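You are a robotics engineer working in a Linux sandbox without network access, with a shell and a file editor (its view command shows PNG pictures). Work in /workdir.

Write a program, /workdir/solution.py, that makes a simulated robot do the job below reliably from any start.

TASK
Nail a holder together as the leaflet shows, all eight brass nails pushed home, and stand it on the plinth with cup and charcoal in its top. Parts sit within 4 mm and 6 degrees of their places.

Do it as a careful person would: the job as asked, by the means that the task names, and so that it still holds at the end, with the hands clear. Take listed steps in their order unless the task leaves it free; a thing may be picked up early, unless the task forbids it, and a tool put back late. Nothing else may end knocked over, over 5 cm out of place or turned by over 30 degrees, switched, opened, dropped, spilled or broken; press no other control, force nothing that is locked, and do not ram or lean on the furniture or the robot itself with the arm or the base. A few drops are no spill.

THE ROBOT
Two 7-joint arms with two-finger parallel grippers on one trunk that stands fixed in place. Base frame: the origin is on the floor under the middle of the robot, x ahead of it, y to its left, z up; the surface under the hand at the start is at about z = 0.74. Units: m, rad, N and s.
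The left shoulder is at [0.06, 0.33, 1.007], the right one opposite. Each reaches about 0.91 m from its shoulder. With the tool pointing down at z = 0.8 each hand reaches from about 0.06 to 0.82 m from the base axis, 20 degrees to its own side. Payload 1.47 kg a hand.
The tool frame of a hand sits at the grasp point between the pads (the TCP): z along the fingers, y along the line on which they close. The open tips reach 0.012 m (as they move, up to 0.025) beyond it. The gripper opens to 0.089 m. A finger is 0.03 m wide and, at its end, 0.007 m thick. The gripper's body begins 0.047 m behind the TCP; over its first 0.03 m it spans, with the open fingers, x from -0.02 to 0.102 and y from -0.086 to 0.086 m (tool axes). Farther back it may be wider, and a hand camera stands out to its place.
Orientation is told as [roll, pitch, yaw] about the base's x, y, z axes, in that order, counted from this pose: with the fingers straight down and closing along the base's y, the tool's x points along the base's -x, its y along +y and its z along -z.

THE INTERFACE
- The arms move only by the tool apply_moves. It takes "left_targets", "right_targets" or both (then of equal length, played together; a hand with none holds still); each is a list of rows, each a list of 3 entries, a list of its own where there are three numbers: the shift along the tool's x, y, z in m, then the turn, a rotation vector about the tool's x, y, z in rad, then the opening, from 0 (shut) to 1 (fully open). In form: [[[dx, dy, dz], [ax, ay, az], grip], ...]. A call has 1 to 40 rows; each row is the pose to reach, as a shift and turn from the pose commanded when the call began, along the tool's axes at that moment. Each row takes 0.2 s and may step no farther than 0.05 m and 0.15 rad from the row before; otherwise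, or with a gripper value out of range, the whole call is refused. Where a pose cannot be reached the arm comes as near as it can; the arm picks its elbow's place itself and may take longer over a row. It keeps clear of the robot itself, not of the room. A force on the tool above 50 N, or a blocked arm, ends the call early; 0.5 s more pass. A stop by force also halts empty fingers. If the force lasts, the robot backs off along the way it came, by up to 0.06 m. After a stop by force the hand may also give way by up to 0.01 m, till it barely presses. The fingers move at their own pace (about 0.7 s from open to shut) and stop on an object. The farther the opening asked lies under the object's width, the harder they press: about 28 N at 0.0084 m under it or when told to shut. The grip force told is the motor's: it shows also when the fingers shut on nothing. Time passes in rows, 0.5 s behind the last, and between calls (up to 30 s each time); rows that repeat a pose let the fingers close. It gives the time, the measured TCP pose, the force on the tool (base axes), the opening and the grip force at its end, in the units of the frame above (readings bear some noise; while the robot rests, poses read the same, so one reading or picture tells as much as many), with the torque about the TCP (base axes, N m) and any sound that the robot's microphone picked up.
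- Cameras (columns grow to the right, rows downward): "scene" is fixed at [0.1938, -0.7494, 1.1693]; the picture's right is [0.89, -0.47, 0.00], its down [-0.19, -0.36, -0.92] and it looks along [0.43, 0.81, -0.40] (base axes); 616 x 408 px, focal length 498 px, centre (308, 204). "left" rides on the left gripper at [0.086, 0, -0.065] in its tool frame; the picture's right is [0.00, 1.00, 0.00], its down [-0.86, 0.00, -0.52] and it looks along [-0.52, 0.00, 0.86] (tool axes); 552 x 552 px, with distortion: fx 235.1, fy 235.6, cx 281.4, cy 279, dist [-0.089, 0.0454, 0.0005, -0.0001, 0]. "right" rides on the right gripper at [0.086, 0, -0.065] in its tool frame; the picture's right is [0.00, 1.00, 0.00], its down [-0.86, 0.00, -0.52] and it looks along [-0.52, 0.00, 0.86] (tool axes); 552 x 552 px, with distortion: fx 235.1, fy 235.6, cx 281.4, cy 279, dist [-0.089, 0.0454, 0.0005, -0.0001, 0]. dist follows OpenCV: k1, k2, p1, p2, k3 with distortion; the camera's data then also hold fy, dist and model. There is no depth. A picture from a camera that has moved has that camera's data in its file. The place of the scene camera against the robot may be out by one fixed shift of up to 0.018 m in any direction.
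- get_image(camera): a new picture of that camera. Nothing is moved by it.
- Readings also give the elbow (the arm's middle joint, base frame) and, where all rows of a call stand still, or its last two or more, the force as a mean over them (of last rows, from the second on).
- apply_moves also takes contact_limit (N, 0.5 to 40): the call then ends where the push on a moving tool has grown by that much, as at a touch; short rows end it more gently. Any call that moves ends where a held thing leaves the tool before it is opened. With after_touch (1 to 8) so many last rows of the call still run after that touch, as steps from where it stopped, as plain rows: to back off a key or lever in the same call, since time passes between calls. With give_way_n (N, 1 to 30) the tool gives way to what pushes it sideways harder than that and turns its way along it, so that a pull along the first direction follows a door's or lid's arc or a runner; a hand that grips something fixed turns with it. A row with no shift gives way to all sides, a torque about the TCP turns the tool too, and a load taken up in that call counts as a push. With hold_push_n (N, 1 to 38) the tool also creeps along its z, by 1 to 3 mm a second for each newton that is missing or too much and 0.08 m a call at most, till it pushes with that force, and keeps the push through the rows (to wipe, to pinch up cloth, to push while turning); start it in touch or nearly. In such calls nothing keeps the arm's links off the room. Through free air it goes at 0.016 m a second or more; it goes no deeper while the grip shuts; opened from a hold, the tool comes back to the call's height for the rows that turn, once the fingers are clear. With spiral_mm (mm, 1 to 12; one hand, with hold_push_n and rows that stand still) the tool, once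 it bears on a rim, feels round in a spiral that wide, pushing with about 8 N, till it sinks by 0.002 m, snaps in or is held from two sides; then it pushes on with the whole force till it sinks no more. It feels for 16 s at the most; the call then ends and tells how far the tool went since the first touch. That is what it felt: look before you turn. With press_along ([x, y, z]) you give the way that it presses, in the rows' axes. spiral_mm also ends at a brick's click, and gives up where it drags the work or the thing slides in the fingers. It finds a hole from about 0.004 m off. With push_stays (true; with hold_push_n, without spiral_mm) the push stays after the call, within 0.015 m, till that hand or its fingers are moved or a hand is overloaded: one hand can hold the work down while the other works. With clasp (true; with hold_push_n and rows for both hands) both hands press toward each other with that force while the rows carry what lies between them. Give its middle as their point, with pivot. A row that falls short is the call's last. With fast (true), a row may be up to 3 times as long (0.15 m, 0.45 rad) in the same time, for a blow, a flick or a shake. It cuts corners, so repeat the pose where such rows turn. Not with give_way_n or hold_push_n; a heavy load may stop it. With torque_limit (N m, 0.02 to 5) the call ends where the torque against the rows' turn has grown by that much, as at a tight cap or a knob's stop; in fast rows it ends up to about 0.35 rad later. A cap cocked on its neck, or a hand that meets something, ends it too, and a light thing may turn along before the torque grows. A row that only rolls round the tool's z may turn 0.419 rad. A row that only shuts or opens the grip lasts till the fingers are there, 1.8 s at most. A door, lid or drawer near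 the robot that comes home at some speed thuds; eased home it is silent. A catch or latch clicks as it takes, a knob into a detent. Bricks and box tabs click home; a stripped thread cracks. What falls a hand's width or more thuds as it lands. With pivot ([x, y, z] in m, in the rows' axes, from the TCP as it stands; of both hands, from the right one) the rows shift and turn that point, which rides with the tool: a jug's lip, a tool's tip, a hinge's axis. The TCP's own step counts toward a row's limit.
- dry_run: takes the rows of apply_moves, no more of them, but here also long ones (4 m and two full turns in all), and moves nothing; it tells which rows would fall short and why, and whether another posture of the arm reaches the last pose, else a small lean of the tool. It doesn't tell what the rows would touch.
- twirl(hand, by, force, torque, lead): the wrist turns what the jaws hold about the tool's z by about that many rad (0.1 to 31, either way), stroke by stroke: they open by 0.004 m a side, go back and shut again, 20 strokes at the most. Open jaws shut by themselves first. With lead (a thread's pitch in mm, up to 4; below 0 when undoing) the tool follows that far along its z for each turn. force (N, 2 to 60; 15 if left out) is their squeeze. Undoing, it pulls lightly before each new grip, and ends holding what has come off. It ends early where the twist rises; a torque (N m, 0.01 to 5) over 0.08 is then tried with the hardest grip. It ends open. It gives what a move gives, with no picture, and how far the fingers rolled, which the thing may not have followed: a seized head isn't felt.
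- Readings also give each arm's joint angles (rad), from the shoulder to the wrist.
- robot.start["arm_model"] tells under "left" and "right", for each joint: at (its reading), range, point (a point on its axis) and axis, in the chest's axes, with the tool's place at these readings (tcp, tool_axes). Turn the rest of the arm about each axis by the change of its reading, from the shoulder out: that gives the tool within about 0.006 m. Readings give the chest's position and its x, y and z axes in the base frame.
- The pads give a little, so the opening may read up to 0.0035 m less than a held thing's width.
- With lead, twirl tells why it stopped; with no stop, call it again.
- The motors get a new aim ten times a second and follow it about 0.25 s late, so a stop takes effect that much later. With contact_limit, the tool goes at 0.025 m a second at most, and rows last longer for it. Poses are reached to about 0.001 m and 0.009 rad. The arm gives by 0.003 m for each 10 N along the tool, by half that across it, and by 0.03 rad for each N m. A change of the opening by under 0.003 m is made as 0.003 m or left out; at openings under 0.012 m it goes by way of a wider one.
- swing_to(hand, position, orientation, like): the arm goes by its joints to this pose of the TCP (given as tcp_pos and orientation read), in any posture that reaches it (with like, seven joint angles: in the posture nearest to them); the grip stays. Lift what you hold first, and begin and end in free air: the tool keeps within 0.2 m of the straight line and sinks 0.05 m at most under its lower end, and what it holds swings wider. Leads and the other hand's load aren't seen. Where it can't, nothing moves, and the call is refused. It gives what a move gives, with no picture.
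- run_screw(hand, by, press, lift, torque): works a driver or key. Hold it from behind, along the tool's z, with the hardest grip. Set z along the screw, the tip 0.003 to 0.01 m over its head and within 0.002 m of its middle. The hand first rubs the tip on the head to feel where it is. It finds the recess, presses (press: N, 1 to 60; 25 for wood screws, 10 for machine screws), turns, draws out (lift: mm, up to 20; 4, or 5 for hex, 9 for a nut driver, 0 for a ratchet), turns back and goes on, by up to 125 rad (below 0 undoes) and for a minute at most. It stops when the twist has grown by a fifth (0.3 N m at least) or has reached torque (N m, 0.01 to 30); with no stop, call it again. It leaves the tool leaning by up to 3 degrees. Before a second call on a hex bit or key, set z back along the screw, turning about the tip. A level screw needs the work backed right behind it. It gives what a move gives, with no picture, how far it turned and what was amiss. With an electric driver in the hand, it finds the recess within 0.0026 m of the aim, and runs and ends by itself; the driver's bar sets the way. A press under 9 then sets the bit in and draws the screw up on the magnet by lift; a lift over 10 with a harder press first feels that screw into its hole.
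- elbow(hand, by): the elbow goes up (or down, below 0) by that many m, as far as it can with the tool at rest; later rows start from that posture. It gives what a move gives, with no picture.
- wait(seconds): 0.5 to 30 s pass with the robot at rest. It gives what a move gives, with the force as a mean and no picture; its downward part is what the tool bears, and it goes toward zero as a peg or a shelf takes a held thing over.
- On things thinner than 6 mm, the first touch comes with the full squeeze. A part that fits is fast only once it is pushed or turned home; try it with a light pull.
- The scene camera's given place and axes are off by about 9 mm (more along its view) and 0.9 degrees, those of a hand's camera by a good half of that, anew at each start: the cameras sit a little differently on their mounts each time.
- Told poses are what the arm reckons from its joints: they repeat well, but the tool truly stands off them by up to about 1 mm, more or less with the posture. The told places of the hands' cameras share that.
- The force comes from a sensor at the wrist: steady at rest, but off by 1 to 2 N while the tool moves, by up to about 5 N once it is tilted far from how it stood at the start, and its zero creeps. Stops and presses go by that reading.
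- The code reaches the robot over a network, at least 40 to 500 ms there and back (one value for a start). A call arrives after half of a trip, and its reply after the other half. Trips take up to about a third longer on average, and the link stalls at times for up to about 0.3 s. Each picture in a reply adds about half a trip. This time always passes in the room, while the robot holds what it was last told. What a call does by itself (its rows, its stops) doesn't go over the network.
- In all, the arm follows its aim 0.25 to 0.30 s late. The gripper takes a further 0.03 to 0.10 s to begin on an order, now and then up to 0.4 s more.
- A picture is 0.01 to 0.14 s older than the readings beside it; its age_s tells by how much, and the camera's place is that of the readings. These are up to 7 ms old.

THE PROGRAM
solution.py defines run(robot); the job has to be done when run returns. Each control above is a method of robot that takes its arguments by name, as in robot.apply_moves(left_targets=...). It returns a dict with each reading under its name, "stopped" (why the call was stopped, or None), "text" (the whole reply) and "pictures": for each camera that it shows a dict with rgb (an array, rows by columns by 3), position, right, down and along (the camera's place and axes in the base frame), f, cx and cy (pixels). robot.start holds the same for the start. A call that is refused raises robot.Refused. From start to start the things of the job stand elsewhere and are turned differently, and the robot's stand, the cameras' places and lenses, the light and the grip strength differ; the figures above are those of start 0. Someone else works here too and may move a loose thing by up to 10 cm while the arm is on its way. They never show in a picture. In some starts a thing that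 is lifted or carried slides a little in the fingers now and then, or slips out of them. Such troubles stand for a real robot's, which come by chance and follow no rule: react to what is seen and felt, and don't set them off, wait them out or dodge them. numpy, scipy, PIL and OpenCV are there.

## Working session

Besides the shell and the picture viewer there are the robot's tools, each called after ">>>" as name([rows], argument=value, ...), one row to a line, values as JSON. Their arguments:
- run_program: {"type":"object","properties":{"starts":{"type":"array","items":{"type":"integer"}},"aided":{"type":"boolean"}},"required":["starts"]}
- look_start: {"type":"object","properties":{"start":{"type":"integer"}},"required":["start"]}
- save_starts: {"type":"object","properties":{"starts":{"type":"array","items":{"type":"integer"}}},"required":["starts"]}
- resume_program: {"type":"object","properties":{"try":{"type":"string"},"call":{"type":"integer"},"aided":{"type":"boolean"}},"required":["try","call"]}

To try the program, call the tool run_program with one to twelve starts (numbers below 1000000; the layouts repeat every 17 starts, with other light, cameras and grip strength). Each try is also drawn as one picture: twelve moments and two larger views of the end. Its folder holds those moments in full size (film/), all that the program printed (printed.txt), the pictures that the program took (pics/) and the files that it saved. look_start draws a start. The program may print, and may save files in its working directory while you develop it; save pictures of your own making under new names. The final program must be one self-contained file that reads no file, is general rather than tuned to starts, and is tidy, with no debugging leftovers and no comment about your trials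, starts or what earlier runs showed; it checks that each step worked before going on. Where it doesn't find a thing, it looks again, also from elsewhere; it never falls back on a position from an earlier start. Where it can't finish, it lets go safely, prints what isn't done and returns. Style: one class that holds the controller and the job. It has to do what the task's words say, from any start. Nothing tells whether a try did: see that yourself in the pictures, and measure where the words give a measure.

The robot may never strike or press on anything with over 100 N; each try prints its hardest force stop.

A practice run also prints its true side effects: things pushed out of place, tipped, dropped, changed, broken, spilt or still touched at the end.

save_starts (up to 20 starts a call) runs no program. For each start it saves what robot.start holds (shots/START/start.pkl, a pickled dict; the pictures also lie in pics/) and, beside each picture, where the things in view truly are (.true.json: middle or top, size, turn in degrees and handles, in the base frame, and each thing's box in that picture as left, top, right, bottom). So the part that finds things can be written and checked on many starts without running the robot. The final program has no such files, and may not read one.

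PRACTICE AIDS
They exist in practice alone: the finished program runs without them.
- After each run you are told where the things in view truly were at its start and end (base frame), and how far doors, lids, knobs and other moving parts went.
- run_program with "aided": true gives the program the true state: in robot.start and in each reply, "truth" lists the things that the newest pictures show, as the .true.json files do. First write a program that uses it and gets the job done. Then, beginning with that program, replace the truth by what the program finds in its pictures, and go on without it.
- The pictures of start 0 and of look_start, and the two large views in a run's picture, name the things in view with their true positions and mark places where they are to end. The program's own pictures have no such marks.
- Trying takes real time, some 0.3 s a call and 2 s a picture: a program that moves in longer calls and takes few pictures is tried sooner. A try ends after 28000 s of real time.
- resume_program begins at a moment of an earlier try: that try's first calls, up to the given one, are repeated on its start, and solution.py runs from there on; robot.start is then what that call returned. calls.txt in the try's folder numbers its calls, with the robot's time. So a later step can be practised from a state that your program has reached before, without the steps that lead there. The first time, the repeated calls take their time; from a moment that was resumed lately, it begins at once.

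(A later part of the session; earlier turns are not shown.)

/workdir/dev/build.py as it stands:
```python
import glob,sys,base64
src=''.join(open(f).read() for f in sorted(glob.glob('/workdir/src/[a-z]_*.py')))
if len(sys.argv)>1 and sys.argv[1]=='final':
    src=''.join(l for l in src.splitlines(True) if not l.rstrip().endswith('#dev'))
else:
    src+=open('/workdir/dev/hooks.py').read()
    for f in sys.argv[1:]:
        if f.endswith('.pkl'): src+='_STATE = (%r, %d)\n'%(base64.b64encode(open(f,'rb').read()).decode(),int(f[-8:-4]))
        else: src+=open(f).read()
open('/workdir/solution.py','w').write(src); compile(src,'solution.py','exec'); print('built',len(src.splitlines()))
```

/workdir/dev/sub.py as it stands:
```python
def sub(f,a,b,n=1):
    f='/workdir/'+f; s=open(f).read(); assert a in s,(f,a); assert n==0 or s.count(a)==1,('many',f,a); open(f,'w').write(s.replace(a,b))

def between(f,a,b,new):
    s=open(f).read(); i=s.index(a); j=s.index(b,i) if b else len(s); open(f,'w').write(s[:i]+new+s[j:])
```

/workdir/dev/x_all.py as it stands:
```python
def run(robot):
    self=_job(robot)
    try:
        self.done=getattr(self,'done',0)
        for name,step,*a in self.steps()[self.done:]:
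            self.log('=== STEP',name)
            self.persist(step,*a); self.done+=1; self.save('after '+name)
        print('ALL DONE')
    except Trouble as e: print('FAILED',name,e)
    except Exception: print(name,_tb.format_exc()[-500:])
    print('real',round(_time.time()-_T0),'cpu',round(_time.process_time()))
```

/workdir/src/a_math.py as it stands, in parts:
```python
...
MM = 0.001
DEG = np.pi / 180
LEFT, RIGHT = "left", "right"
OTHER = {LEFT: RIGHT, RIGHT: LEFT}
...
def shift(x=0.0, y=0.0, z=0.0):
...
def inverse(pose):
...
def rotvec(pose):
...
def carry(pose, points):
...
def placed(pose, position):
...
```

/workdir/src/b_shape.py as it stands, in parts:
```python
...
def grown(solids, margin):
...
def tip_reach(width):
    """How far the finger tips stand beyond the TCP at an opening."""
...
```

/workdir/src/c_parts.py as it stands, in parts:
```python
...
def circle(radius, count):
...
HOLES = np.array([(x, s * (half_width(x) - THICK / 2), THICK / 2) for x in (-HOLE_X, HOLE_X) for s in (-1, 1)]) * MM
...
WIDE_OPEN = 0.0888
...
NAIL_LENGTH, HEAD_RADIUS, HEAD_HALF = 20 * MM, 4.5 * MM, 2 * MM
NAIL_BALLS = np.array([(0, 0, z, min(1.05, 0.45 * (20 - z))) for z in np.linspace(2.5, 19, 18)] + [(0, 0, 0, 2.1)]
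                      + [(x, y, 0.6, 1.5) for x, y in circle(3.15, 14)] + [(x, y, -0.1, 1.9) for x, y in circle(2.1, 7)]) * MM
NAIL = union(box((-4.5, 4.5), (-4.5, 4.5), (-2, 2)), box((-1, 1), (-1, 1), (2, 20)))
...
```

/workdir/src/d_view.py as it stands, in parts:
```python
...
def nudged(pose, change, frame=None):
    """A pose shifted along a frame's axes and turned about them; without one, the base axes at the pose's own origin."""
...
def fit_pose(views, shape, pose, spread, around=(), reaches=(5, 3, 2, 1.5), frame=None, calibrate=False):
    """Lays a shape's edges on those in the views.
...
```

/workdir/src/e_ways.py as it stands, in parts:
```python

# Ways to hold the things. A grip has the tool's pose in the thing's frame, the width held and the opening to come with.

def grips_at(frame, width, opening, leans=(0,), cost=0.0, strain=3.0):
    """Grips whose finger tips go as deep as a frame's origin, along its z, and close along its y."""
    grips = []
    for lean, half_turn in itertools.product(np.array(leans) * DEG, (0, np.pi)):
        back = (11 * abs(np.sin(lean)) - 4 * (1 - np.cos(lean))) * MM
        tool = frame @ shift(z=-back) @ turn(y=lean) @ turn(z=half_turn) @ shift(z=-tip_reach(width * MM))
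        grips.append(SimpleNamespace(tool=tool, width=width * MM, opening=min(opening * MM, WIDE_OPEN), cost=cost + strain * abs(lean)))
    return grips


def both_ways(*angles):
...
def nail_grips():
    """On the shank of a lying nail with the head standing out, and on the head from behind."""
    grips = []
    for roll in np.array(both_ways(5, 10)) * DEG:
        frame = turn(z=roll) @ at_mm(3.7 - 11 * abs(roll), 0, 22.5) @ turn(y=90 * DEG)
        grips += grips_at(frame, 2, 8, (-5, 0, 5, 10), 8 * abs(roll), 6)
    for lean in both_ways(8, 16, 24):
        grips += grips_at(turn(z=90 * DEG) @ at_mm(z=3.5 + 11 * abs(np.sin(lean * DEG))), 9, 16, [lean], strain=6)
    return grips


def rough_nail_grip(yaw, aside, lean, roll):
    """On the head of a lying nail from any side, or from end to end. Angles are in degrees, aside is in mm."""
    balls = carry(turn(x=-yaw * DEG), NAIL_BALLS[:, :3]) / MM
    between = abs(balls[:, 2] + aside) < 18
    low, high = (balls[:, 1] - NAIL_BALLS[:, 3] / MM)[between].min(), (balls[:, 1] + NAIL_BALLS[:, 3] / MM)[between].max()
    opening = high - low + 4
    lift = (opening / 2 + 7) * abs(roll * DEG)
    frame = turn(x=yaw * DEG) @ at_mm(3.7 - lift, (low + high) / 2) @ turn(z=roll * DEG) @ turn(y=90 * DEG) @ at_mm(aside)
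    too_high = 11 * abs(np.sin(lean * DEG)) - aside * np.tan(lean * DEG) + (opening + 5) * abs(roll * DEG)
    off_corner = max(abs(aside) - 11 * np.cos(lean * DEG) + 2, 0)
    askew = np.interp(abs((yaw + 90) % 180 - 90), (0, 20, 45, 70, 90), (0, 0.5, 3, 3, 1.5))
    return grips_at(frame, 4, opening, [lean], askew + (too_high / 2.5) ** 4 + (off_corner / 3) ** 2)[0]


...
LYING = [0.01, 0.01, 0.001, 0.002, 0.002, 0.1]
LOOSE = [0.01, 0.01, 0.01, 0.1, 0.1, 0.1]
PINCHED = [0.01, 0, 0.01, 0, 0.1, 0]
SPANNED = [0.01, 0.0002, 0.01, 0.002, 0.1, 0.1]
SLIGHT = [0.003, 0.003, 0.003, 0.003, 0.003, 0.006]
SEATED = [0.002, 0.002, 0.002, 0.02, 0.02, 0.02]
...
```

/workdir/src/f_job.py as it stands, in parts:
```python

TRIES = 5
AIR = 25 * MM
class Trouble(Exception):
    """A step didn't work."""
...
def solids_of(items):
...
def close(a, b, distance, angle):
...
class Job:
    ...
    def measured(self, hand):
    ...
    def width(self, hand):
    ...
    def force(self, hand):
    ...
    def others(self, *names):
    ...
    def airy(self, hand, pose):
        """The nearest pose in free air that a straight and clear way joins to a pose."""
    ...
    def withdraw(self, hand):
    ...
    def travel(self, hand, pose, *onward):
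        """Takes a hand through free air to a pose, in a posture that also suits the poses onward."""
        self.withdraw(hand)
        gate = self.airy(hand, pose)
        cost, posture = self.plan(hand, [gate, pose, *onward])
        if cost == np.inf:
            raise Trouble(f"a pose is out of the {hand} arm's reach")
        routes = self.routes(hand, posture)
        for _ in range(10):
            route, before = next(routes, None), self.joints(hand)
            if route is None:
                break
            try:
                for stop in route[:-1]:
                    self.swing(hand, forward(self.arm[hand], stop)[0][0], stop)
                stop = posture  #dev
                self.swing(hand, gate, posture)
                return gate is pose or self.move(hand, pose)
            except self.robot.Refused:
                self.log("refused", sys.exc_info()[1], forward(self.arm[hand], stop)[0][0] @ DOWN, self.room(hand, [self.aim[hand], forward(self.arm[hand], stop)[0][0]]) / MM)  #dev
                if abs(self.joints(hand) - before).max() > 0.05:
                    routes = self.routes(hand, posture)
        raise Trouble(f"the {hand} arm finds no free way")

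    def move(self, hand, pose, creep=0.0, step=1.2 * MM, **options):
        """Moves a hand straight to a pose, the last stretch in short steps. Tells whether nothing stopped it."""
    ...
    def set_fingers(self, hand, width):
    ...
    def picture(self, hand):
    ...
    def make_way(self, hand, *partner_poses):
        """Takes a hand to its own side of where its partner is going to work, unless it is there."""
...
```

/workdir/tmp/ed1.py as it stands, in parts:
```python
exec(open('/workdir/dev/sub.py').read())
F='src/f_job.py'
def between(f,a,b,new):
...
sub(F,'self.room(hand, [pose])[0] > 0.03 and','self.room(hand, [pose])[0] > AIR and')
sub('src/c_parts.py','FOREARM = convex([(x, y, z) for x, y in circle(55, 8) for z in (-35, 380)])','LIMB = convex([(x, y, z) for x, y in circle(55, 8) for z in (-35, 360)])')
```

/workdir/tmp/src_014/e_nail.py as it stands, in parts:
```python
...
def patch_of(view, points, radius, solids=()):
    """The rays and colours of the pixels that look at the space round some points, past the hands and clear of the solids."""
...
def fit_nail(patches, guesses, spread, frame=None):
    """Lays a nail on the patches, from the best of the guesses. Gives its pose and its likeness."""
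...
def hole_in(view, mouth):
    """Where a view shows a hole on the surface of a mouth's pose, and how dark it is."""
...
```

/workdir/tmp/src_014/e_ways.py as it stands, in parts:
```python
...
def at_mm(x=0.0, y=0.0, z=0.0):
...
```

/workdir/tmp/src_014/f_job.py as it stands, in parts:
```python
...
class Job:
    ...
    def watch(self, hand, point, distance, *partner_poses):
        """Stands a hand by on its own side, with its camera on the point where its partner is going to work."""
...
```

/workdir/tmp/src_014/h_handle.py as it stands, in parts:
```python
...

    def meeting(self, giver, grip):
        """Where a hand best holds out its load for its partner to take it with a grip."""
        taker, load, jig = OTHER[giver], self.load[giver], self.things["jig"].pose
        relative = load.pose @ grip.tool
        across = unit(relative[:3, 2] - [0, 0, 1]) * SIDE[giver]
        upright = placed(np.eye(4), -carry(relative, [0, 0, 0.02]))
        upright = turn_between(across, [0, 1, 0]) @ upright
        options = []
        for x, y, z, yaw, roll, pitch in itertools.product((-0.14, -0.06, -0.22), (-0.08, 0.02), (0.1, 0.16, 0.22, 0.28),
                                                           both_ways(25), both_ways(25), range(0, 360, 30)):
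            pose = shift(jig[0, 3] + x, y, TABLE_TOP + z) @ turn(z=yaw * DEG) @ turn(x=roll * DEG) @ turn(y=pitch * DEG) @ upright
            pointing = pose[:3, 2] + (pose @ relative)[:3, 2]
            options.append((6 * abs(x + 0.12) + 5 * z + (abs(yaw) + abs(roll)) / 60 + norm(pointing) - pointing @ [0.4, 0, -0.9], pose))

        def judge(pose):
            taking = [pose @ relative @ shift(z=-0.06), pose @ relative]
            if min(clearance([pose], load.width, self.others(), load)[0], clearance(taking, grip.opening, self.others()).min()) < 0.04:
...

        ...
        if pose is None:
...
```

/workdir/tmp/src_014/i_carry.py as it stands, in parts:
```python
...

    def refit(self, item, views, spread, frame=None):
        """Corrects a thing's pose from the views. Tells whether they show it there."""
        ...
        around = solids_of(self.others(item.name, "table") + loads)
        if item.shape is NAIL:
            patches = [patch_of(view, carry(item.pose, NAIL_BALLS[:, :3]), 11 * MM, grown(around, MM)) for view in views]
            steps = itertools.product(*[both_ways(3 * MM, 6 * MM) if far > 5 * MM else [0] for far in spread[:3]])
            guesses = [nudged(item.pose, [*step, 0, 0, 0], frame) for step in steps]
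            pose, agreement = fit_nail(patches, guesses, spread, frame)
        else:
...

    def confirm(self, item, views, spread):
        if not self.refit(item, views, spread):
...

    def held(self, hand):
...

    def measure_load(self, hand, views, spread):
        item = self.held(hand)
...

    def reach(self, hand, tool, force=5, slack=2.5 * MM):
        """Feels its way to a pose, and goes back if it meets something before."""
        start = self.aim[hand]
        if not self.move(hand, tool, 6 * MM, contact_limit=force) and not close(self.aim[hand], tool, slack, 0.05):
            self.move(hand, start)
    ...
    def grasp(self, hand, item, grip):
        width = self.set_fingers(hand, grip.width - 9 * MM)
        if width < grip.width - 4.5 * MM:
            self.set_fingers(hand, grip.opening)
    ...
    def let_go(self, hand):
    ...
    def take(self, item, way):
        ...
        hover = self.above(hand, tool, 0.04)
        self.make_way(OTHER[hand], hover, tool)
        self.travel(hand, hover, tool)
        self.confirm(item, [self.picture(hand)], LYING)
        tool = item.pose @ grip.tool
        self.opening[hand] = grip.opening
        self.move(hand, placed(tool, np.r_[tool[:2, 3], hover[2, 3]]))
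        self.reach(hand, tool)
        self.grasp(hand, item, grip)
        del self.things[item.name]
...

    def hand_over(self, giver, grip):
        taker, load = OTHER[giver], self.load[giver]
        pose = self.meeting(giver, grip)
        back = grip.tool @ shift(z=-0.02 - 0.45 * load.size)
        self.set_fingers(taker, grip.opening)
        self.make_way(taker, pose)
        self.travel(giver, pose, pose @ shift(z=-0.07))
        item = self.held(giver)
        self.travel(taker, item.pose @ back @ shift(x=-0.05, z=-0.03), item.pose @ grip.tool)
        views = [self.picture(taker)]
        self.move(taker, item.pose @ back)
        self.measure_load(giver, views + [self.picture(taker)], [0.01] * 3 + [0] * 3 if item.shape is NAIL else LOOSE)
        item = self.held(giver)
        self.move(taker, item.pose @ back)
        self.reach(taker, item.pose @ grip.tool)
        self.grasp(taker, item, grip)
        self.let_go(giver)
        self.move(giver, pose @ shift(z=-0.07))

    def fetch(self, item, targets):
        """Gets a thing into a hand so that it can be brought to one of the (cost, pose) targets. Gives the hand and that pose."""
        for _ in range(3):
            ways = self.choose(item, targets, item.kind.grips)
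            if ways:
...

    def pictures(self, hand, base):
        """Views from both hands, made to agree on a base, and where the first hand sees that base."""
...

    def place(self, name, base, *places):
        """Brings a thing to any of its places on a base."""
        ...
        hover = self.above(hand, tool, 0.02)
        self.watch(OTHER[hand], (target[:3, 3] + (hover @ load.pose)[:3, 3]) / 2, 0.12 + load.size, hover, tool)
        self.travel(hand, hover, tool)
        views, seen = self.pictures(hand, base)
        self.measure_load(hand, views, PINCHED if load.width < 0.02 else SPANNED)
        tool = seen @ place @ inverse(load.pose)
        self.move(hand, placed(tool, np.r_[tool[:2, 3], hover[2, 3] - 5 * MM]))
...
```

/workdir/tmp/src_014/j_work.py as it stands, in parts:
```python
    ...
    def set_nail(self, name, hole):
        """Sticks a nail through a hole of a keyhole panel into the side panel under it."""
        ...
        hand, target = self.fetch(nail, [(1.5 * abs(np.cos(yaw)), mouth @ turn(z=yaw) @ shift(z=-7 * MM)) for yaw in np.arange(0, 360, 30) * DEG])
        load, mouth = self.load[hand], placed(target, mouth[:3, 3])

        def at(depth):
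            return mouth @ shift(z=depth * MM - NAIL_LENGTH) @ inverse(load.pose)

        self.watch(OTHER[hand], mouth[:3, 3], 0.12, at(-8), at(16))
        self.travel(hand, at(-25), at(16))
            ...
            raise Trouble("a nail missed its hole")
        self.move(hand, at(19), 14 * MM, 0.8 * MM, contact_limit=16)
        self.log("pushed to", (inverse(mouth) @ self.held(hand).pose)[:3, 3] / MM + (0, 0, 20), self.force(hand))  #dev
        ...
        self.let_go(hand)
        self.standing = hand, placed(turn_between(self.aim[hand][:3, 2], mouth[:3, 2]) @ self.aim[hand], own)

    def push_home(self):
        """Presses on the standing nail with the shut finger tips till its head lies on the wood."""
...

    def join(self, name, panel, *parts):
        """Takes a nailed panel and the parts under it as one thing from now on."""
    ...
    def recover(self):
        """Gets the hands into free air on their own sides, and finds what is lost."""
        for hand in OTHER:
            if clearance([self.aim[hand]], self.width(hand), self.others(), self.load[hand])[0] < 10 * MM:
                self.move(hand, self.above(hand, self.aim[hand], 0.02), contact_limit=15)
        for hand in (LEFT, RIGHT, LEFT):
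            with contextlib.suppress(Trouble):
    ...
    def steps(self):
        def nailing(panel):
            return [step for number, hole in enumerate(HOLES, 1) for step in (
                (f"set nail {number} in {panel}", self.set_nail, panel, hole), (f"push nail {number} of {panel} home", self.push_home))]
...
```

```bash
cd /workdir && cat > tmp/ed2.py <<'EOF'
exec(open('/workdir/dev/sub.py').read())
between('src/c_parts.py','NAIL_BALLS =','NAIL = ','''NAIL_BALLS = np.array([(0, 0, z, min(1.05, 0.3 * (20 - z))) for z in np.linspace(2.5, 19, 18)] + [(0, 0, 0.2, 2.1)]
                      + [(x, y, 1.1, 1.5) for x, y in circle(3.15, 14)] + [(x, y, 0.3, 1.9) for x, y in circle(2.1, 7)]) * MM
''')
W='src/e_ways.py'
sub(W,'def grips_at(frame, width, opening, leans=(0,), cost=0.0, strain=3.0):','def grips_at(frame, width, opening, leans=(0,), cost=0.0, strain=3.0, play=None):')
sub(W,"A grip has the tool's pose in the thing's frame, the width held and the opening to come with.","A grip has the tool's pose in the thing's frame, the width held with its play, and the opening to come with.")
sub(W,'''grips.append(SimpleNamespace(tool=tool, width=width * MM, opening=min(opening * MM, WIDE_OPEN), cost=cost + strain * abs(lean)))''',
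'''grips.append(SimpleNamespace(tool=tool, width=width * MM, play=(play or 0.6 + width / 16) * MM,
                                     opening=min(opening * MM, WIDE_OPEN), cost=cost + strain * abs(lean)))''')
sub(W,'return grips_at(frame, 4, opening, [lean], askew + (too_high / 2.5) ** 4 + (off_corner / 3) ** 2)[0]',
 'return grips_at(frame, opening / 2, opening, [lean], askew + (too_high / 2.5) ** 4 + (off_corner / 3) ** 2, play=opening / 2 - 1)[0]')
sub(W,'''PINCHED = [0.01, 0, 0.01, 0, 0.1, 0]
SPANNED = [0.01, 0.0002, 0.01, 0.002, 0.1, 0.1]''','''PINCHED = [0.01, 0.001, 0.01, 0.005, 0.15, 0.02]
SPANNED = [0.01, 0.002, 0.01, 0.005, 0.15, 0.1]''')
F='src/f_job.py'
sub(F,'''        self.withdraw(hand)
        gate = self.airy(hand, pose)''','''        if close(self.aim[hand], pose, 0.04, 0.02):
            room = self.room(hand, np.linspace(self.aim[hand], pose, 9))
            if room.min() > room[[0, -1]].min() - MM:
                return self.move(hand, pose)
        self.withdraw(hand)
        gate = self.airy(hand, pose)''')
sub(F,'TRIES = 5','TRIES = 8')
C='src/i_carry.py'
between(C,'    def refit(','    def confirm(','''    def refit(self, item, views, spread, frame=None, tilts=(0,)):
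        """Corrects a thing's pose from the views. Tells whether they show it there."""
        loads = [self.held(hand) for hand, load in self.load.items() if load and load.name != item.name]
        around = solids_of(self.others(item.name, "table") + loads)
        if item.shape is NAIL:
            screens = grown(around, MM) if item.name in self.things else []
            patches = [patch_of(view, carry(item.pose, NAIL_BALLS[:, :3]), 11 * MM, screens) for view in views]
            steps = itertools.product(*[both_ways(3 * MM, 6 * MM) if far > 5 * MM else [0] for far in spread[:3]], [0], tilts, [0])
            pose, agreement = fit_nail(patches, [nudged(item.pose, step, frame) for step in steps], spread, frame)
        else:
            fits = []
            for step in np.vstack([np.zeros(6), self.chance.normal(0, 0.6, (23, 6)) * spread]):
                fits.append(fit_pose(views, item.shape, nudged(item.pose, step, frame), spread, around, (12, 8, 5, 3, 2, 1.5), frame))
                pose, agreement, _ = max(fits, key=lambda fit: fit[1])
                if agreement > 0.9 - 0.02 * len(fits) and sum(close(fit[0], pose, MM, DEG) for fit in fits) > 2:
                    break
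        self.log("refit", item.name, agreement, pose, "by", (pose[:3, 3] - item.pose[:3, 3]) @ (np.eye(4) if frame is None else frame)[:3, :3] / MM, rotvec(pose @ inverse(item.pose)) @ (np.eye(4) if frame is None else frame)[:3, :3] / DEG, item.shape is NAIL or len(fits))  #dev
        if agreement > 0.45:
            item.pose = pose
        return agreement > 0.45

''')
between(C,'    def measure_load(','    def reach(','''    def measure_load(self, hand, views, spread=None, pivot=(0, 0, 0.02), tilts=(0,)):
        """Corrects how a load sits in a hand, by shifts along the tool's axes and turns about them at a pivot."""
        item, tool = self.held(hand), self.measured(hand)
        if not self.refit(item, views, spread or (PINCHED if self.width(hand) < 0.02 else SPANNED), tool @ shift(*pivot), tilts):
            raise Trouble(f"the {item.name} isn't to be seen in the {hand} hand")
        self.load[hand].pose = inverse(tool) @ item.pose

''')
sub(C,'''        width = self.set_fingers(hand, grip.width - 9 * MM)
        if width < grip.width - 4.5 * MM:''','''        width = self.set_fingers(hand, grip.width - grip.play - 8 * MM)
        if abs(width - grip.width) > grip.play:''')
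sub(C,'''        self.reach(hand, tool)
        self.grasp(hand, item, grip)''','''        if item.shape is NAIL:
            self.reach(hand, shift(z=-3 * MM) @ tool, 3, 5 * MM)
        else:
            self.reach(hand, tool)
        self.grasp(hand, item, grip)''')
sub(C,"if not self.move(hand, tool, 6 * MM, contact_limit=force)","if not self.move(hand, tool, slack + 3 * MM, contact_limit=force)")
between(C,'    def hand_over(','    def fetch(','''    def hand_over(self, giver, grip):
        taker, load = OTHER[giver], self.load[giver]
        if load.shape is not NAIL:
            self.measure_load(giver, [self.picture(giver)])
        near = grip.tool @ shift(z=-0.02 - 0.45 * load.size)
        far = near @ shift(x=-0.075, z=-0.03)
        pose = self.meeting(giver, grip, far)
        self.set_fingers(taker, grip.opening)
        self.make_way(taker, pose)
        self.travel(giver, pose, pose @ shift(z=-0.07))
        item = self.held(giver)
        self.travel(taker, item.pose @ far, item.pose @ grip.tool)
        views = [self.picture(taker)]
        self.move(taker, item.pose @ near)
        self.measure_load(giver, views + [self.picture(taker)], [0.01] * 3 + [0] * 3 if item.shape is NAIL else LOOSE)
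        item = self.held(giver)
        self.move(taker, item.pose @ near)
        self.reach(taker, item.pose @ grip.tool, 4, 3 * MM)
        self.grasp(taker, item, grip)
        self.let_go(giver)
        self.move(giver, pose @ shift(z=-0.07))

''')
between(C,'    def pictures(','    def place(','''    def base_in(self, views, base):
        """Where the views show a thing that something is put on. The jig stays, so it only tells how the arm is off."""
        if base.kind:
            self.confirm(base, views, LYING)
            return base.pose
        around = solids_of(self.others(base.name, "table") + [self.held(hand) for hand in OTHER if self.load[hand]])
        pose, agreement, _ = fit_pose(views, base.shape, base.pose, SLIGHT, around, (10, 7, 5, 3, 2, 1.5))
        self.log("base", agreement, inverse(base.pose) @ pose)  #dev
        return pose if agreement > 0.45 else base.pose

''')
between(C,'        self.watch(OTHER[hand], (target','        tool = seen @ place','''        self.make_way(OTHER[hand], hover, tool)
        self.travel(hand, hover, tool)
        views = [self.picture(hand)]
        self.measure_load(hand, views)
        seen = self.base_in(views, base)
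''')
sub(C,'''        views, seen = self.pictures(hand, base)
        pose, agreement''','''        views = [self.picture(hand)]
        seen = self.base_in(views, base)
        pose, agreement''')
H='src/h_handle.py'
sub(H,'def meeting(self, giver, grip):','def meeting(self, giver, grip, first):')
sub(H,'for its partner to take it with a grip."""','for its partner to come by way of a first pose and take it with a grip."""')
sub(H,'taking = [pose @ relative @ shift(z=-0.06), pose @ relative]','taking = [pose @ load.pose @ first, pose @ relative]')
sub(W,'at_mm(z=3.5 + 11','at_mm(z=4.5 + 11')
J='src/j_work.py'
between(J,'        self.watch(OTHER[hand], mouth','        self.move(hand, at(19), 14','''        self.make_way(OTHER[hand], at(-25), at(16))
        self.travel(hand, inward @ at(-10), at(16))
        if self.move(hand, inward @ at(8), 18 * MM, 0.6 * MM, contact_limit=3):
            raise Trouble("a nail doesn't stand out of the fingers")
        touch = self.measured(hand)
        self.move(hand, self.aim[hand] @ shift(z=-4 * MM))
        view = self.picture(hand)
        self.confirm(panel, [view], SEATED)
        point, darkness = hole_in(view, placed(mouth, carry(panel.pose, hole)))
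        self.log("hole", (point - carry(panel.pose, hole)) / MM, darkness)  #dev
        if darkness < 0.05:
            raise Trouble("a nail hole isn't to be seen")
        mouth = placed(mouth, point)
        load.pose = load.pose @ shift(z=-carry(inverse(mouth) @ touch @ load.pose, NAIL_POINT)[2])
        self.measure_load(hand, [view], [0.01, 0.002, 0, 0.01, 0.005, 0], carry(load.pose, NAIL_POINT), both_ways(0.2, 0.35, 0.5))
        self.log("in hand", load.pose, "nominal", inverse(load.grip.tool))  #dev
        self.move(hand, at(-3))
        if not self.move(hand, at(5), 8 * MM, 0.7 * MM, contact_limit=3) and not close(self.aim[hand], at(5), 2.5 * MM, 0.05):
            raise Trouble("a nail missed its hole")
''')
sub(J,'''        load, mouth = self.load[hand], placed(target, mouth[:3, 3])
''','''        load, mouth = self.load[hand], placed(target, mouth[:3, 3])
        inward = shift(*-7 * MM * np.sign(hole[1]) * panel.pose[:3, 1])
''')
sub(J,'@ self.aim[hand], own)','@ self.aim[hand], point)')
between(J,'    def push_home(','    def join(','''    def nail(self, name, hole):
        """Sets a nail and presses on it with the shut finger tips till it snaps home."""
        if not self.standing:
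            self.set_nail(name, hole)
        hand, mouth = self.standing

        def at(height):
            return mouth @ shift(z=-height * MM - tip_reach(0))

        self.make_way(OTHER[hand], at(21))
        self.travel(hand, at(21), at(0))
        self.set_fingers(hand, 0)
        self.move(hand, at(-22), 37 * MM, contact_limit=38)
        home, height = "snap" in self.readings["text"], -(inverse(at(0)) @ self.measured(hand))[2, 3]
        self.log("pressed to", height / MM, self.force(hand))  #dev
        self.move(hand, at(30))
        if home or height < 2 * HEAD_HALF + MM:
            self.standing = None
        if not home:
            raise Trouble("a nail doesn't go home")

''')
between(J,'        for hand in OTHER:\n            if clearance','        for hand in (LEFT, RIGHT, LEFT)','''        for hand in sorted(OTHER, key=lambda hand: bool(self.load[hand])):
            self.withdraw(hand)
''')
between(J,'            return [step for number','\n        half =','''            return [(f"push nail {number} home in {panel}", self.nail, panel, hole) for number, hole in enumerate(HOLES, 1)]
''')
sub('src/c_parts.py','NAIL_BALLS = ','NAIL_POINT = np.array([0, 0, NAIL_LENGTH])\nNAIL_BALLS = ')
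EOF
python3 tmp/ed2.py && sed -n 1,40p src/j_work.py
```

```text
    # Nailing

    def set_nail(self, name, hole):
        """Sticks a nail through a hole of a keyhole panel into the side panel under it."""
        panel = self.things[name]
        mouth = panel.pose @ shift(*hole) @ OVER
        if not (self.load[LEFT] or self.load[RIGHT] or self.loose_nails()):
            if not self.locate_nails(self.sweep(), *(self.things["jig"].pose[:2, 3] + TABLE)):
                raise Trouble("no more nails are to be seen")
        nail = self.load[LEFT] or self.load[RIGHT] or min(self.loose_nails(), key=lambda item: (
            gaps(carry(item.pose, [[-0.03, 0, 0]]), self.others(item.name, "table"))[0] + self.chance.uniform(0, 0.02)))
        hand, target = self.fetch(nail, [(1.5 * abs(np.cos(yaw)), mouth @ turn(z=yaw) @ shift(z=-7 * MM)) for yaw in np.arange(0, 360, 30) * DEG])
        load, mouth = self.load[hand], placed(target, mouth[:3, 3])
        inward = shift(*-7 * MM * np.sign(hole[1]) * panel.pose[:3, 1])

        def at(depth):
            return mouth @ shift(z=depth * MM - NAIL_LENGTH) @ inverse(load.pose)

        self.make_way(OTHER[hand], at(-25), at(16))
        self.travel(hand, inward @ at(-10), at(16))
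        if self.move(hand, inward @ at(8), 18 * MM, 0.6 * MM, contact_limit=3):
            raise Trouble("a nail doesn't stand out of the fingers")
        touch = self.measured(hand)
        self.move(hand, self.aim[hand] @ shift(z=-4 * MM))
        view = self.picture(hand)
        self.confirm(panel, [view], SEATED)
        point, darkness = hole_in(view, placed(mouth, carry(panel.pose, hole)))
        self.log("hole", (point - carry(panel.pose, hole)) / MM, darkness)  #dev
        if darkness < 0.05:
            raise Trouble("a nail hole isn't to be seen")
        mouth = placed(mouth, point)
        load.pose = load.pose @ shift(z=-carry(inverse(mouth) @ touch @ load.pose, NAIL_POINT)[2])
        self.measure_load(hand, [view], [0.01, 0.002, 0, 0.01, 0.005, 0], carry(load.pose, NAIL_POINT), both_ways(0.2, 0.35, 0.5))
        self.log("in hand", load.pose, "nominal", inverse(load.grip.tool))  #dev
        self.move(hand, at(-3))
        if not self.move(hand, at(5), 8 * MM, 0.7 * MM, contact_limit=3) and not close(self.aim[hand], at(5), 2.5 * MM, 0.05):
            raise Trouble("a nail missed its hole")
        self.move(hand, at(19), 14 * MM, 0.8 * MM, contact_limit=16)
        self.log("pushed to", (inverse(mouth) @ self.held(hand).pose)[:3, 3] / MM + (0, 0, 20), self.force(hand))  #dev
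```

```bash
cd /workdir && grep STATE runs/014_start9/log.txt | tail -3; sed -i 's/self.done=getattr(self,.done.,0)/self.done=globals().get("_DONE") or getattr(self,"done",0)/' dev/x_all.py && echo '_DONE=9' > tmp/done.py && python3 dev/build.py dev/x_all.py tmp/done.py runs/014_start9/state0221.pkl
```

```text
#215 449s === STATE 215 after set nail 4 in keyhole panel 1
#221 460s === STATE 221 after push nail 4 of keyhole panel 1 home
#221 460s === STATE 221 after 
built 1761
```

>>> resume_program(try="014_start9", call=221, aided=true)

```text
start 9: the program ran to its end; ended at 1342 s after 435 calls; force stops 0; side effects: none; picture: runs/015_start9/film.png
truly, at the start (base frame, m): small plinth middle [0.553, -0.188, 0.76], turned -77.0 degrees; drilled side panel middle [0.414, 0.326, 0.78], turned -104.0 degrees; drilled side panel middle [0.367, 0.338, 0.78], turned -104.0 degrees; drilled keyhole panel middle [0.558, 0.344, 0.764], turned 170.0 degrees; drilled keyhole panel middle [0.58, 0.467, 0.764], turned 170.0 degrees; tin cup middle [0.642, -0.362, 0.76], turned 169.0 degrees; charcoal tablet middle [0.455, -0.393, 0.748], turned 168.0 degrees; brass dome nail middle [0.387, 0.049, 0.744], turned 7.0 degrees; brass dome nail middle [0.411, -0.363, 0.744], turned 56.0 degrees; brass dome nail middle [0.351, 0.01, 0.744], turned -23.0 degrees; brass dome nail middle [0.353, -0.35, 0.744], turned 29.0 degrees; brass dome nail middle [0.342, -0.306, 0.744], turned -82.0 degrees; brass dome nail middle [0.39, -0.083, 0.744], turned -47.0 degrees; nail block middle [0.412, -0.22, 0.746], turned -90.0 degrees; leaflet middle [0.746, 0.04, 0.873], turned -90.0 degrees; slotted block middle [0.39, 0.332, 0.754], turned -104.0 degrees
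truly, at the end (base frame, m): small plinth middle [0.563, -0.21, 0.76], turned -76.0 degrees; drilled side panel middle [0.45, -0.285, 0.791], turned 83.0 degrees; drilled side panel middle [0.525, -0.287, 0.789], turned 93.0 degrees; drilled keyhole panel middle [0.488, -0.29, 0.822], turned 88.0 degrees; drilled keyhole panel middle [0.486, -0.283, 0.758], turned 88.0 degrees; tin cup middle [0.642, -0.362, 0.76], turned 169.0 degrees; charcoal tablet middle [0.455, -0.393, 0.748], turned 168.0 degrees; brass dome nail middle [0.445, -0.338, 0.819], turned -179.0 degrees; brass dome nail middle [0.528, -0.34, 0.817], turned 2.0 degrees; brass dome nail middle [0.523, -0.24, 0.821], turned 163.0 degrees; brass dome nail middle [0.456, -0.239, 0.823], turned -8.0 degrees; nail block middle [0.412, -0.22, 0.746], turned -90.0 degrees; slotted block middle [0.39, 0.332, 0.754], turned -104.0 degrees; panel rest middle [0.569, 0.403, 0.75], turned -100.0 degrees; leaflet middle [0.746, 0.04, 0.873], turned -90.0 degrees; short slat middle [0.402, 0.71, 0.753], turned 0.0 degrees
FAILED stand the holder on the plinth the holder isn't to be seen
real 1397 cpu 148
```

```bash
cd /workdir && grep -v "  \. " runs/015_start9/log.txt | grep -v STATE | cut -c1-190
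```

```text
#221 460s === STEP turn it over into bay B
#221 460s fetch trough left 0.0275 right 0.0197 <[533.5 33.2 830.2] [-0 -0 -175.2]>
#226 466s refit trough 0.779 <[533.7 145.1 802] [0.2 0.1 -0.2]> by [0.5219 -0.4774 -0.035] [-0.1203 -0.0277 -0.3861] 7
#231 477s refit trough 0.7418 <[533.5 144.7 891.4] [0.2 -0 -0.5]> by [0.1562 0.237 -0.161] [-0.0154 0.2376 0.105] 24
#241 498s refit trough 0.5926 <[359.4 -68.5 919.1] [90.4 60 179.8]> by [0.279 -0.8277 -3.1724] [0.4291 -0.1276 -0.0659] 21
#251 524s refit trough 0.6923 <[535.4 -4.8 897.9] [-179.8 1.1 0.8]> by [1.2976 0.1116 -1.5417] [0.1251 -1.0441 -0.4753] 19
#251 524s base 0.7292 <[-0.3 -0.2 0.1] [0 0.1 -0.1]>
#257 536s base 0.7104 <[-0.3 -0.2 0.2] [0.1 0.1 -0.1]>
#257 536s sits trough 0.7745 <[0.5 -0.2 1] [0.1 -0.5 0.3]>
#257 536s === STEP lay keyhole panel 2 on
#257 536s fetch keyhole panel 2 left 0.1392 left 0.2734 <[508.8 -4.7 844.6] [-0 3.5 -179.9]>
#259 540s refit keyhole panel 2 0.917 <[557.9 343.6 763.5] [-0.1 0.1 -10.3]> by [-0.5409 -0.4421 -0.4569] [-0.0471 0.1318 0.0084] 4
#268 559s refit keyhole panel 2 0.8553 <[533.5 -4.6 854.6] [0.1 -3.8 -0.1]> by [0.3835 0.1364 -0.6468] [0.0776 0.1609 0.2909] 9
#268 559s base 0.7558 <[-0.3 -0.1 0.5] [0.1 0 -0]>
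#273 566s base 0.7961 <[-0.1 0.1 0.5] [0.1 -0 -0]>
#273 566s sits keyhole panel 2 0.8885 <[-0.1 -0.4 -0.6] [0.1 0.1 -0.1]>
#273 566s === STEP push nail 1 home in keyhole panel 2
#276 577s pressed to -21.1364 [0.7 -2.9 1.8]
#277 579s TROUBLE a nail doesn't go home
#278 581s fetch nail 3 right 0.097 left 1.5347 <[481.4 -38.8 861.9] [0.2 -3.5 -0.1]>
#281 589s refit nail 3 0.9143 <[383.4 -76.5 744.6] [179 90 133]> by [-0.9317 0.649 0.1031] [0.0007 0.0007 0.5225] True
#292 612s refit nail 3 0.922 <[393 -80.8 899.9] [-159.2 43.2 104.6]> by [0.4078 0.3181 -0.7972] [-0 -0 0] True
#303 637s refit keyhole panel 2 0.8098 <[533.7 -5 833.7] [0.1 -3.5 -0]> by [0.5176 0.1059 -0.0791] [-0.0683 -0.0598 0.074] 5
#303 637s hole [-0.8985 -0.0983 -0.0545] 0.2004
#303 637s refit nail 3 0.8352 <[481.2 -32 858.4] [-176.5 0.2 -90]> by [0.1102 -0.0646 0] [0.0953 -0.0313 -0] True
#303 637s in hand <[0.3 -0.1 20.4] [0 0.1 -90]> nominal <[0 0 20.6] [0 0 -90]>
#306 647s pushed to [0.7137 -1.2808 13.2538] [-1.2 2 9.1]
#310 657s pressed to 3.813 [-0.4 1.1 2.6]
#311 658s === STEP push nail 2 home in keyhole panel 2
#311 658s fetch nail 1 right 1.4559 left 1.5378 <[481.9 28.7 861.9] [-0.1 3.5 180]>
#314 667s refit nail 1 0.9244 <[345.3 -354.9 744.7] [-137.2 90 -108.5]> by [-0.0911 -0.5383 0.2275] [-0.0003 0.0001 0.3414] True
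#325 689s refit nail 1 0.9363 <[393.4 19.2 899.7] [-155.1 44.4 108]> by [-0.1053 -0.3138 -0.4612] [0 -0 0] True
#336 710s refit keyhole panel 2 0.8747 <[534 -4.7 833.4] [0.1 -3.4 -0]> by [0.2912 0.2442 -0.2317] [0.0313 0.0657 0.0202] 3
#336 710s hole [-0.6986 0.1003 -0.0427] 0.2772
#336 710s refit nail 1 0.8743 <[482.2 21.9 858.3] [176.4 -0.1 89.9]> by [-0.1985 -0.1371 0] [0.0977 -0.0182 0] True
#336 710s in hand <[-0.1 -0.1 21.5] [0 0.1 -90]> nominal <[0 0 20.6] [0 0 -90]>
#339 720s pushed to [-1.2765 0.8444 15.1622] [-1.7 0.3 8.6]
#343 730s pressed to 4.039 [0.6 0.6 3]
#344 731s === STEP push nail 3 home in keyhole panel 2
#344 731s fetch nail 6 right 0.0314 left 1.797 <[582 -46.8 867.6] [0.1 -3.4 -0]>
#348 742s refit nail 6 0.9505 <[537.5 -331.9 744.6] [175.8 90 47.9]> by [0.5589 0.2915 0.0579] [0.0046 -0.0042 0.5983] True
#360 764s refit nail 6 0.7656 <[473.1 -79.1 900.4] [158.9 43.1 75.2]> by [1.4949 -0.1073 -0.1377] [-0 0 -0] True
#366 776s refused it found no way there; nothing moved <[580.5 -39.9 910.3] [0.1 -3.4 -0]> [52.1182 29.5679]
#372 793s refit keyhole panel 2 0.8471 <[534.2 -4.8 833.1] [0.3 -3.5 0.1]> by [0.1775 -0.0508 -0.3488] [0.2111 -0.0971 0.1415] 3
#372 793s hole [-0.4991 0.1001 -0.0299] 0.2058
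#372 793s refit nail 6 0.8428 <[582.3 -39.4 863.7] [176.4 -0.3 90.1]> by [-0.3599 -0.0979 0] [-0.054 -0.0113 -0] True
#372 793s in hand <[-0.6 -0.1 21.6] [-0 0.1 90]> nominal <[0 0 20.6] [0 0 90]>
#375 802s pushed to [-0.9387 0.1842 12.8661] [-3 1.6 8.9]
#379 814s pressed to 4.7383 [0.4 1.2 2.7]
#380 815s === STEP push nail 4 home in keyhole panel 2
#380 815s fetch nail 4 right 0.0344 left 1.6967 <[582.1 37.1 867.7] [-0.3 3.5 -179.9]>
#385 826s refit nail 4 0.9604 <[344 13.9 744.4] [-176.8 90 159.5]> by [0.3928 0.0524 -0.0646] [0.0019 0.0052 -0.6257] True
#400 857s refit nail 4 0.7636 <[473.2 -79.6 900.4] [159.2 43.1 75.8]> by [1.4483 -0.0057 -0.0961] [-0 0 -0] True
#415 889s refit keyhole panel 2 0.8627 <[533.3 -4.8 833] [0.2 -3.3 0]> by [-0.9173 -0.0625 -0.071] [-0.1607 0.2353 -0.1038] 4
#415 889s hole [0.0007 -0.3 -0.0018] 0.1437
#415 889s refit nail 4 0.9008 <[582.3 30.3 863.9] [-176.4 0.3 -90.1]> by [-0.564 -0.1195 0] [-0.0662 -0.0115 -0] True
#415 889s in hand <[-0.2 -0.1 21.3] [-0 0.1 90]> nominal <[0 0 20.6] [0 0 90]>
#418 898s pushed to [1.0039 -0.2177 12.7227] [-2 0.8 10.3]
#422 909s pressed to 4.7459 [0.4 0.6 2.7]
#423 910s === STEP 
#423 910s === STEP stand the holder on the plinth
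#423 910s fetch holder right 1.0713 right 1.2109 <[558.8 -212.4 815.3] [0 70 -77.2]>
#428 923s refit holder 0.7177 <[533.9 -5.3 801.2] [0.2 0.2 0]> by [0.7825 -0.5742 0.1371] [-0.0065 -0.021 -0.0003] 15
#437 944s refit holder 0.4523 <[552.1 -188.5 875] [18.4 -86.7 83.6]> by [-1.9397 -1.1264 0.3506] [-0.2518 -3.1173 1.4183] 24
#437 944s refit plinth 0.8795 <[553.6 -187.9 739.7] [-0 -0 102.3]> by [0.4153 -0.3647 -0.0224] [0.0002 0.0001 -0.4531] 7
#442 955s refit plinth 0.2367 <[568.2 -189.1 739.9] [0.1 -0 100.7]> by [14.5886 -1.2396 0.149] [-0.0092 0.0727 -1.5971] 24
#442 955s TROUBLE the plinth isn't where it was
#453 971s located plinth 0.2 None
#485 1024s located plinth 0.2 None
#485 1024s TROUBLE the plinth isn't to be seen
#497 1046s located plinth 0.5301 <[563 -210.5 739.9] [0 -0 103.5]>
#497 1046s fetch holder right 0.026 right 0.0261 <[605.1 -200.4 901.2] [4.7 -0 103.5]>
#500 1053s refit holder 0.228 <[547.5 -180.1 836.7] [-84.4 -89.9 -173.3]> by [-6.0391 7.8464 0.4501] [-0.0005 -0.085 -0.038] 24
#500 1053s TROUBLE the holder isn't where it was
#507 1070s located holder 0.2 None
#531 1110s located holder 0.2 None
#531 1110s TROUBLE the holder isn't to be seen
#538 1127s located holder 0.2 None
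#562 1166s located holder 0.2 None
#562 1166s TROUBLE the holder isn't to be seen
#569 1181s located holder 0.2 None
#593 1222s located holder 0.2 None
#593 1222s TROUBLE the holder isn't to be seen
#600 1238s located holder 0.2 None
#624 1279s located holder 0.2 None
#624 1279s TROUBLE the holder isn't to be seen
#631 1297s located holder 0.2 None
#655 1342s located holder 0.2 None
#655 1342s TROUBLE the holder isn't to be seen
```

View /workdir/runs/015_start9/film.png

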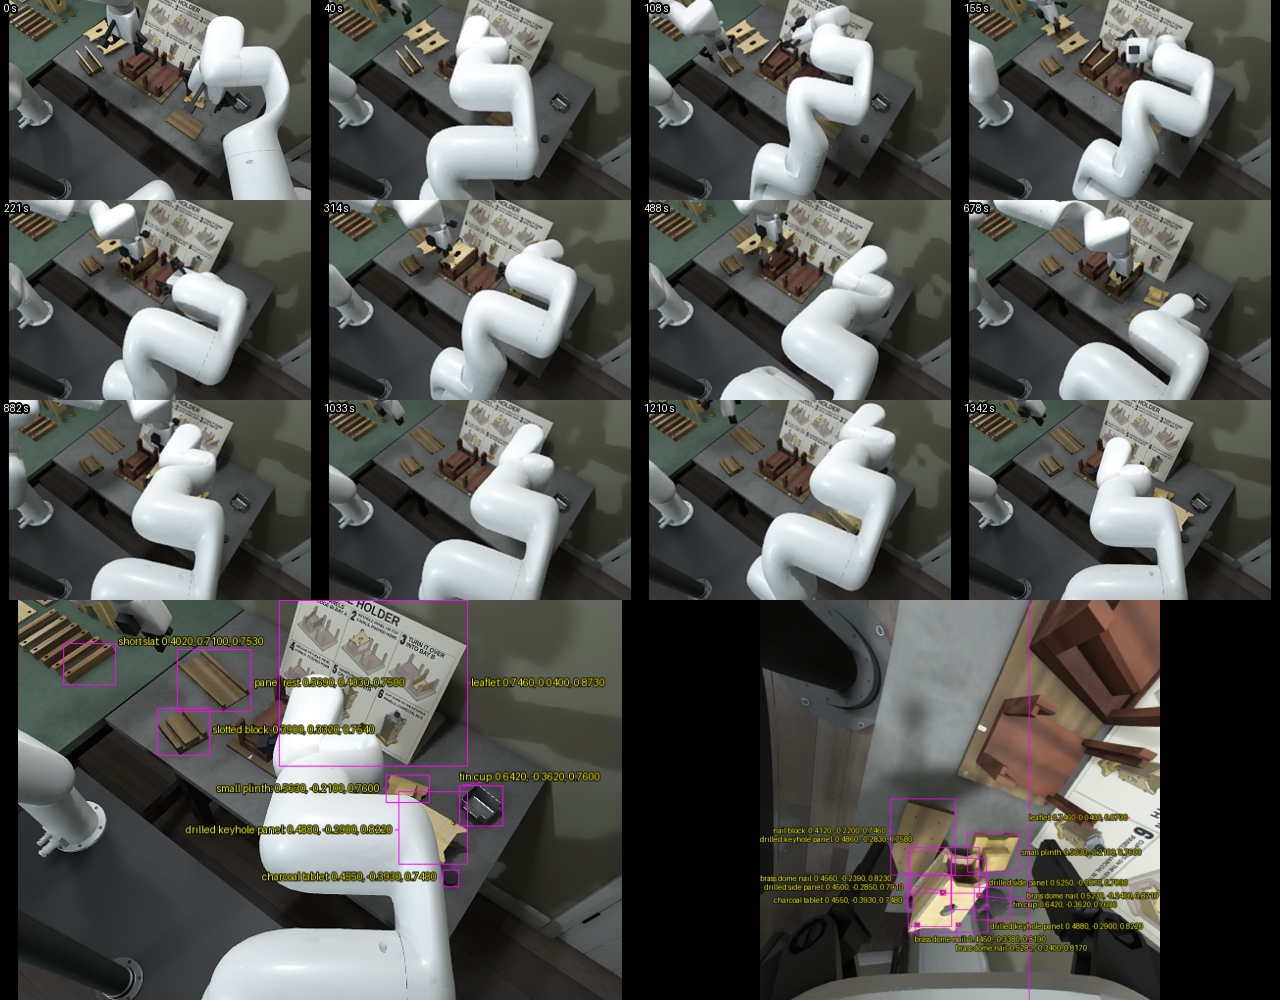

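```bash
cd /workdir && dev/L 015_start9 428 446 170; grep -n "pic" runs/015_start9/log.txt | awk -F'[ #]' '$2>=428 && $2<=446'
```

```text
#428 923s pic 25 r take<fetch
#428 923s refit holder 0.7177 <[533.9 -5.3 801.2] [0.2 0.2 0]> by [0.7825 -0.5742 0.1371] [-0.0065 -0.021 -0.0003] 15
#429 925s move r <[513.5 -5.6 866.5] [-0.5 -20.4 -179.8]> e [0.4 -0.2 -0.2] F [-0.1 -0.6 -0.3] w 88.4 0.1
#430 928s move r <[513.3 -5.1 827.1] [0 -20.1 -180]> e [0.2 0.3 0.3] F [-0.1 -0.6 -0.2] w 88.4 0.1
#431 930s move r <[513.1 -5.1 827] [0 -20.2 -179.9]> e [0 0.3 0.2] F [0 -0.6 -0.2] w 82 28.2
#432 934s move r <[513.3 -5 922] [0 -20.2 -180]> e [0.2 0.4 0.2] F [0 -0.5 -2.3] w 82 27.6
#433 937s move r <[512.5 -5.5 942] [0 -20.2 -180]> e [-0.6 -0.1 0.2] F [0.1 -0.6 -2.1] w 82 28.3
#434 941s swing r <[496.5 -125.6 1005] [-45.2 6.3 -127.1]> e [0.3 -0.4 0.2] F [0.2 -0.7 -2.4] w 82 27.9 q [0.1 0.4 0.1 1.6 0.6 1.7 -0.9]
#435 944s swing r <[558.6 -213 870.3] [0.7 70 -76.5]> e [-0.2 -0.4 -0] F [-0.2 -0.7 -2.4] w 82 28.7 q [-0.4 0.7 0.2 1.8 0.9 1.5 -2.4]
#436 944s move r <[558.9 -213 856] [0.6 70 -76.7]> e [0.1 -0.4 0.7] F [-0.1 -0.7 -2.1] w 82 28.1
#437 944s pic 26 r place<persist
#437 944s refit holder 0.4523 <[552.1 -188.5 875] [18.4 -86.7 83.6]> by [-1.9397 -1.1264 0.3506] [-0.2518 -3.1173 1.4183] 24
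#437 944s refit plinth 0.8795 <[553.6 -187.9 739.7] [-0 -0 102.3]> by [0.4153 -0.3647 -0.0224] [0.0002 0.0001 -0.4531] 7
#438 947s move r <[561 -211 850.7] [5.8 73 -71.6]> e [0.4 0.3 0.4] F [-0.1 -0.7 -2.1] w 82 27.6
#439 950s move r <[561.1 -211.4 816.2] [4.3 73 -73]> e [0.5 -0.1 1.3] F [-0.2 -0.9 2.3] w 82 28
#440 952s move r <[561.2 -211.4 816.1] [4 73.1 -73.3]> e [0.6 -0.1 1.2] F [0 -0.7 -0.2] w 88.8 0
#441 955s move r <[559.9 -211.4 950.4] [3.8 73 -73.4]> e [-0.7 -0.1 -0.5] F [0.1 -0.6 -2.5] w 89.2 0
#442 955s pic 27 r place<persist
#442 955s refit plinth 0.2367 <[568.2 -189.1 739.9] [0.1 -0 100.7]> by [14.5886 -1.2396 0.149] [-0.0092 0.0727 -1.5971] 24
#442 955s TROUBLE the plinth isn't where it was
#443 957s move r <[560.3 -211 966] [3.9 73 -73.3]> e [-0.3 0.3 0.1] F [0 -0.7 -2.2] w 89.2 0.1
#444 960s swing r <[469.4 -216 1035.7] [-25.1 18.9 -120.9]> e [-0.1 -0.2 -0.4] F [0 -0.8 -2.2] w 89.2 0.5 q [-0.1 -0 0.1 1.9 0.5 1.5 -1.2]
#445 962s swing r <[508.5 -201.6 962] [2.8 11.5 -149.6]> e [-0 0.3 -0.6] F [-0.2 -0.6 -2] w 89.2 0.2 q [0.2 -0.1 0.1 2.3 0 0.8 -0.3]
#446 964s move r <[508.8 -202.1 942.1] [2.8 11.5 -149.6]> e [0.3 -0.2 -0.5] F [0.1 -0.4 -1.9] w 89.6 0.2
276:#428 923s   . pic 25 r take<fetch
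286:#437 944s   . pic 26 r place<persist
293:#442 955s   . pic 27 r place<persist
```

```bash
cd /workdir && python3 dev/ov.py 015_start9 2 700 25:holder 26:holder,plinth; python3 - <<'EOF'
import pickle
p=pickle.load(open('/workdir/runs/015_start9/p026.pkl','rb'))
for t in p['truth']: print(t['name'],t['centre'],t.get('yaw'),t.get('tilt'))
EOF
```

```text
small plinth [0.553, -0.188, 0.76] -77.0 0
drilled side panel [0.589, -0.18, 0.874] -137.0 95
drilled side panel [0.517, -0.196, 0.874] -17.0 85
drilled keyhole panel [0.56, -0.219, 0.876] 95.0 91
drilled keyhole panel [0.546, -0.157, 0.872] -75.0 96
tin cup [0.642, -0.362, 0.76] 169.0 0
charcoal tablet [0.455, -0.393, 0.748] 168.0 0
brass dome nail [0.6, -0.209, 0.925] 13.0 91
brass dome nail [0.519, -0.227, 0.925] -167.0 91
brass dome nail [0.527, -0.224, 0.825] 13.0 91
brass dome nail [0.592, -0.209, 0.826] -167.0 91
nail block [0.412, -0.22, 0.746] -90.0 0
slotted block [0.39, 0.332, 0.754] -104.0 0
panel rest [0.569, 0.403, 0.75] -100.0 0
leaflet [0.746, 0.04, 0.873] -90.0 0
```

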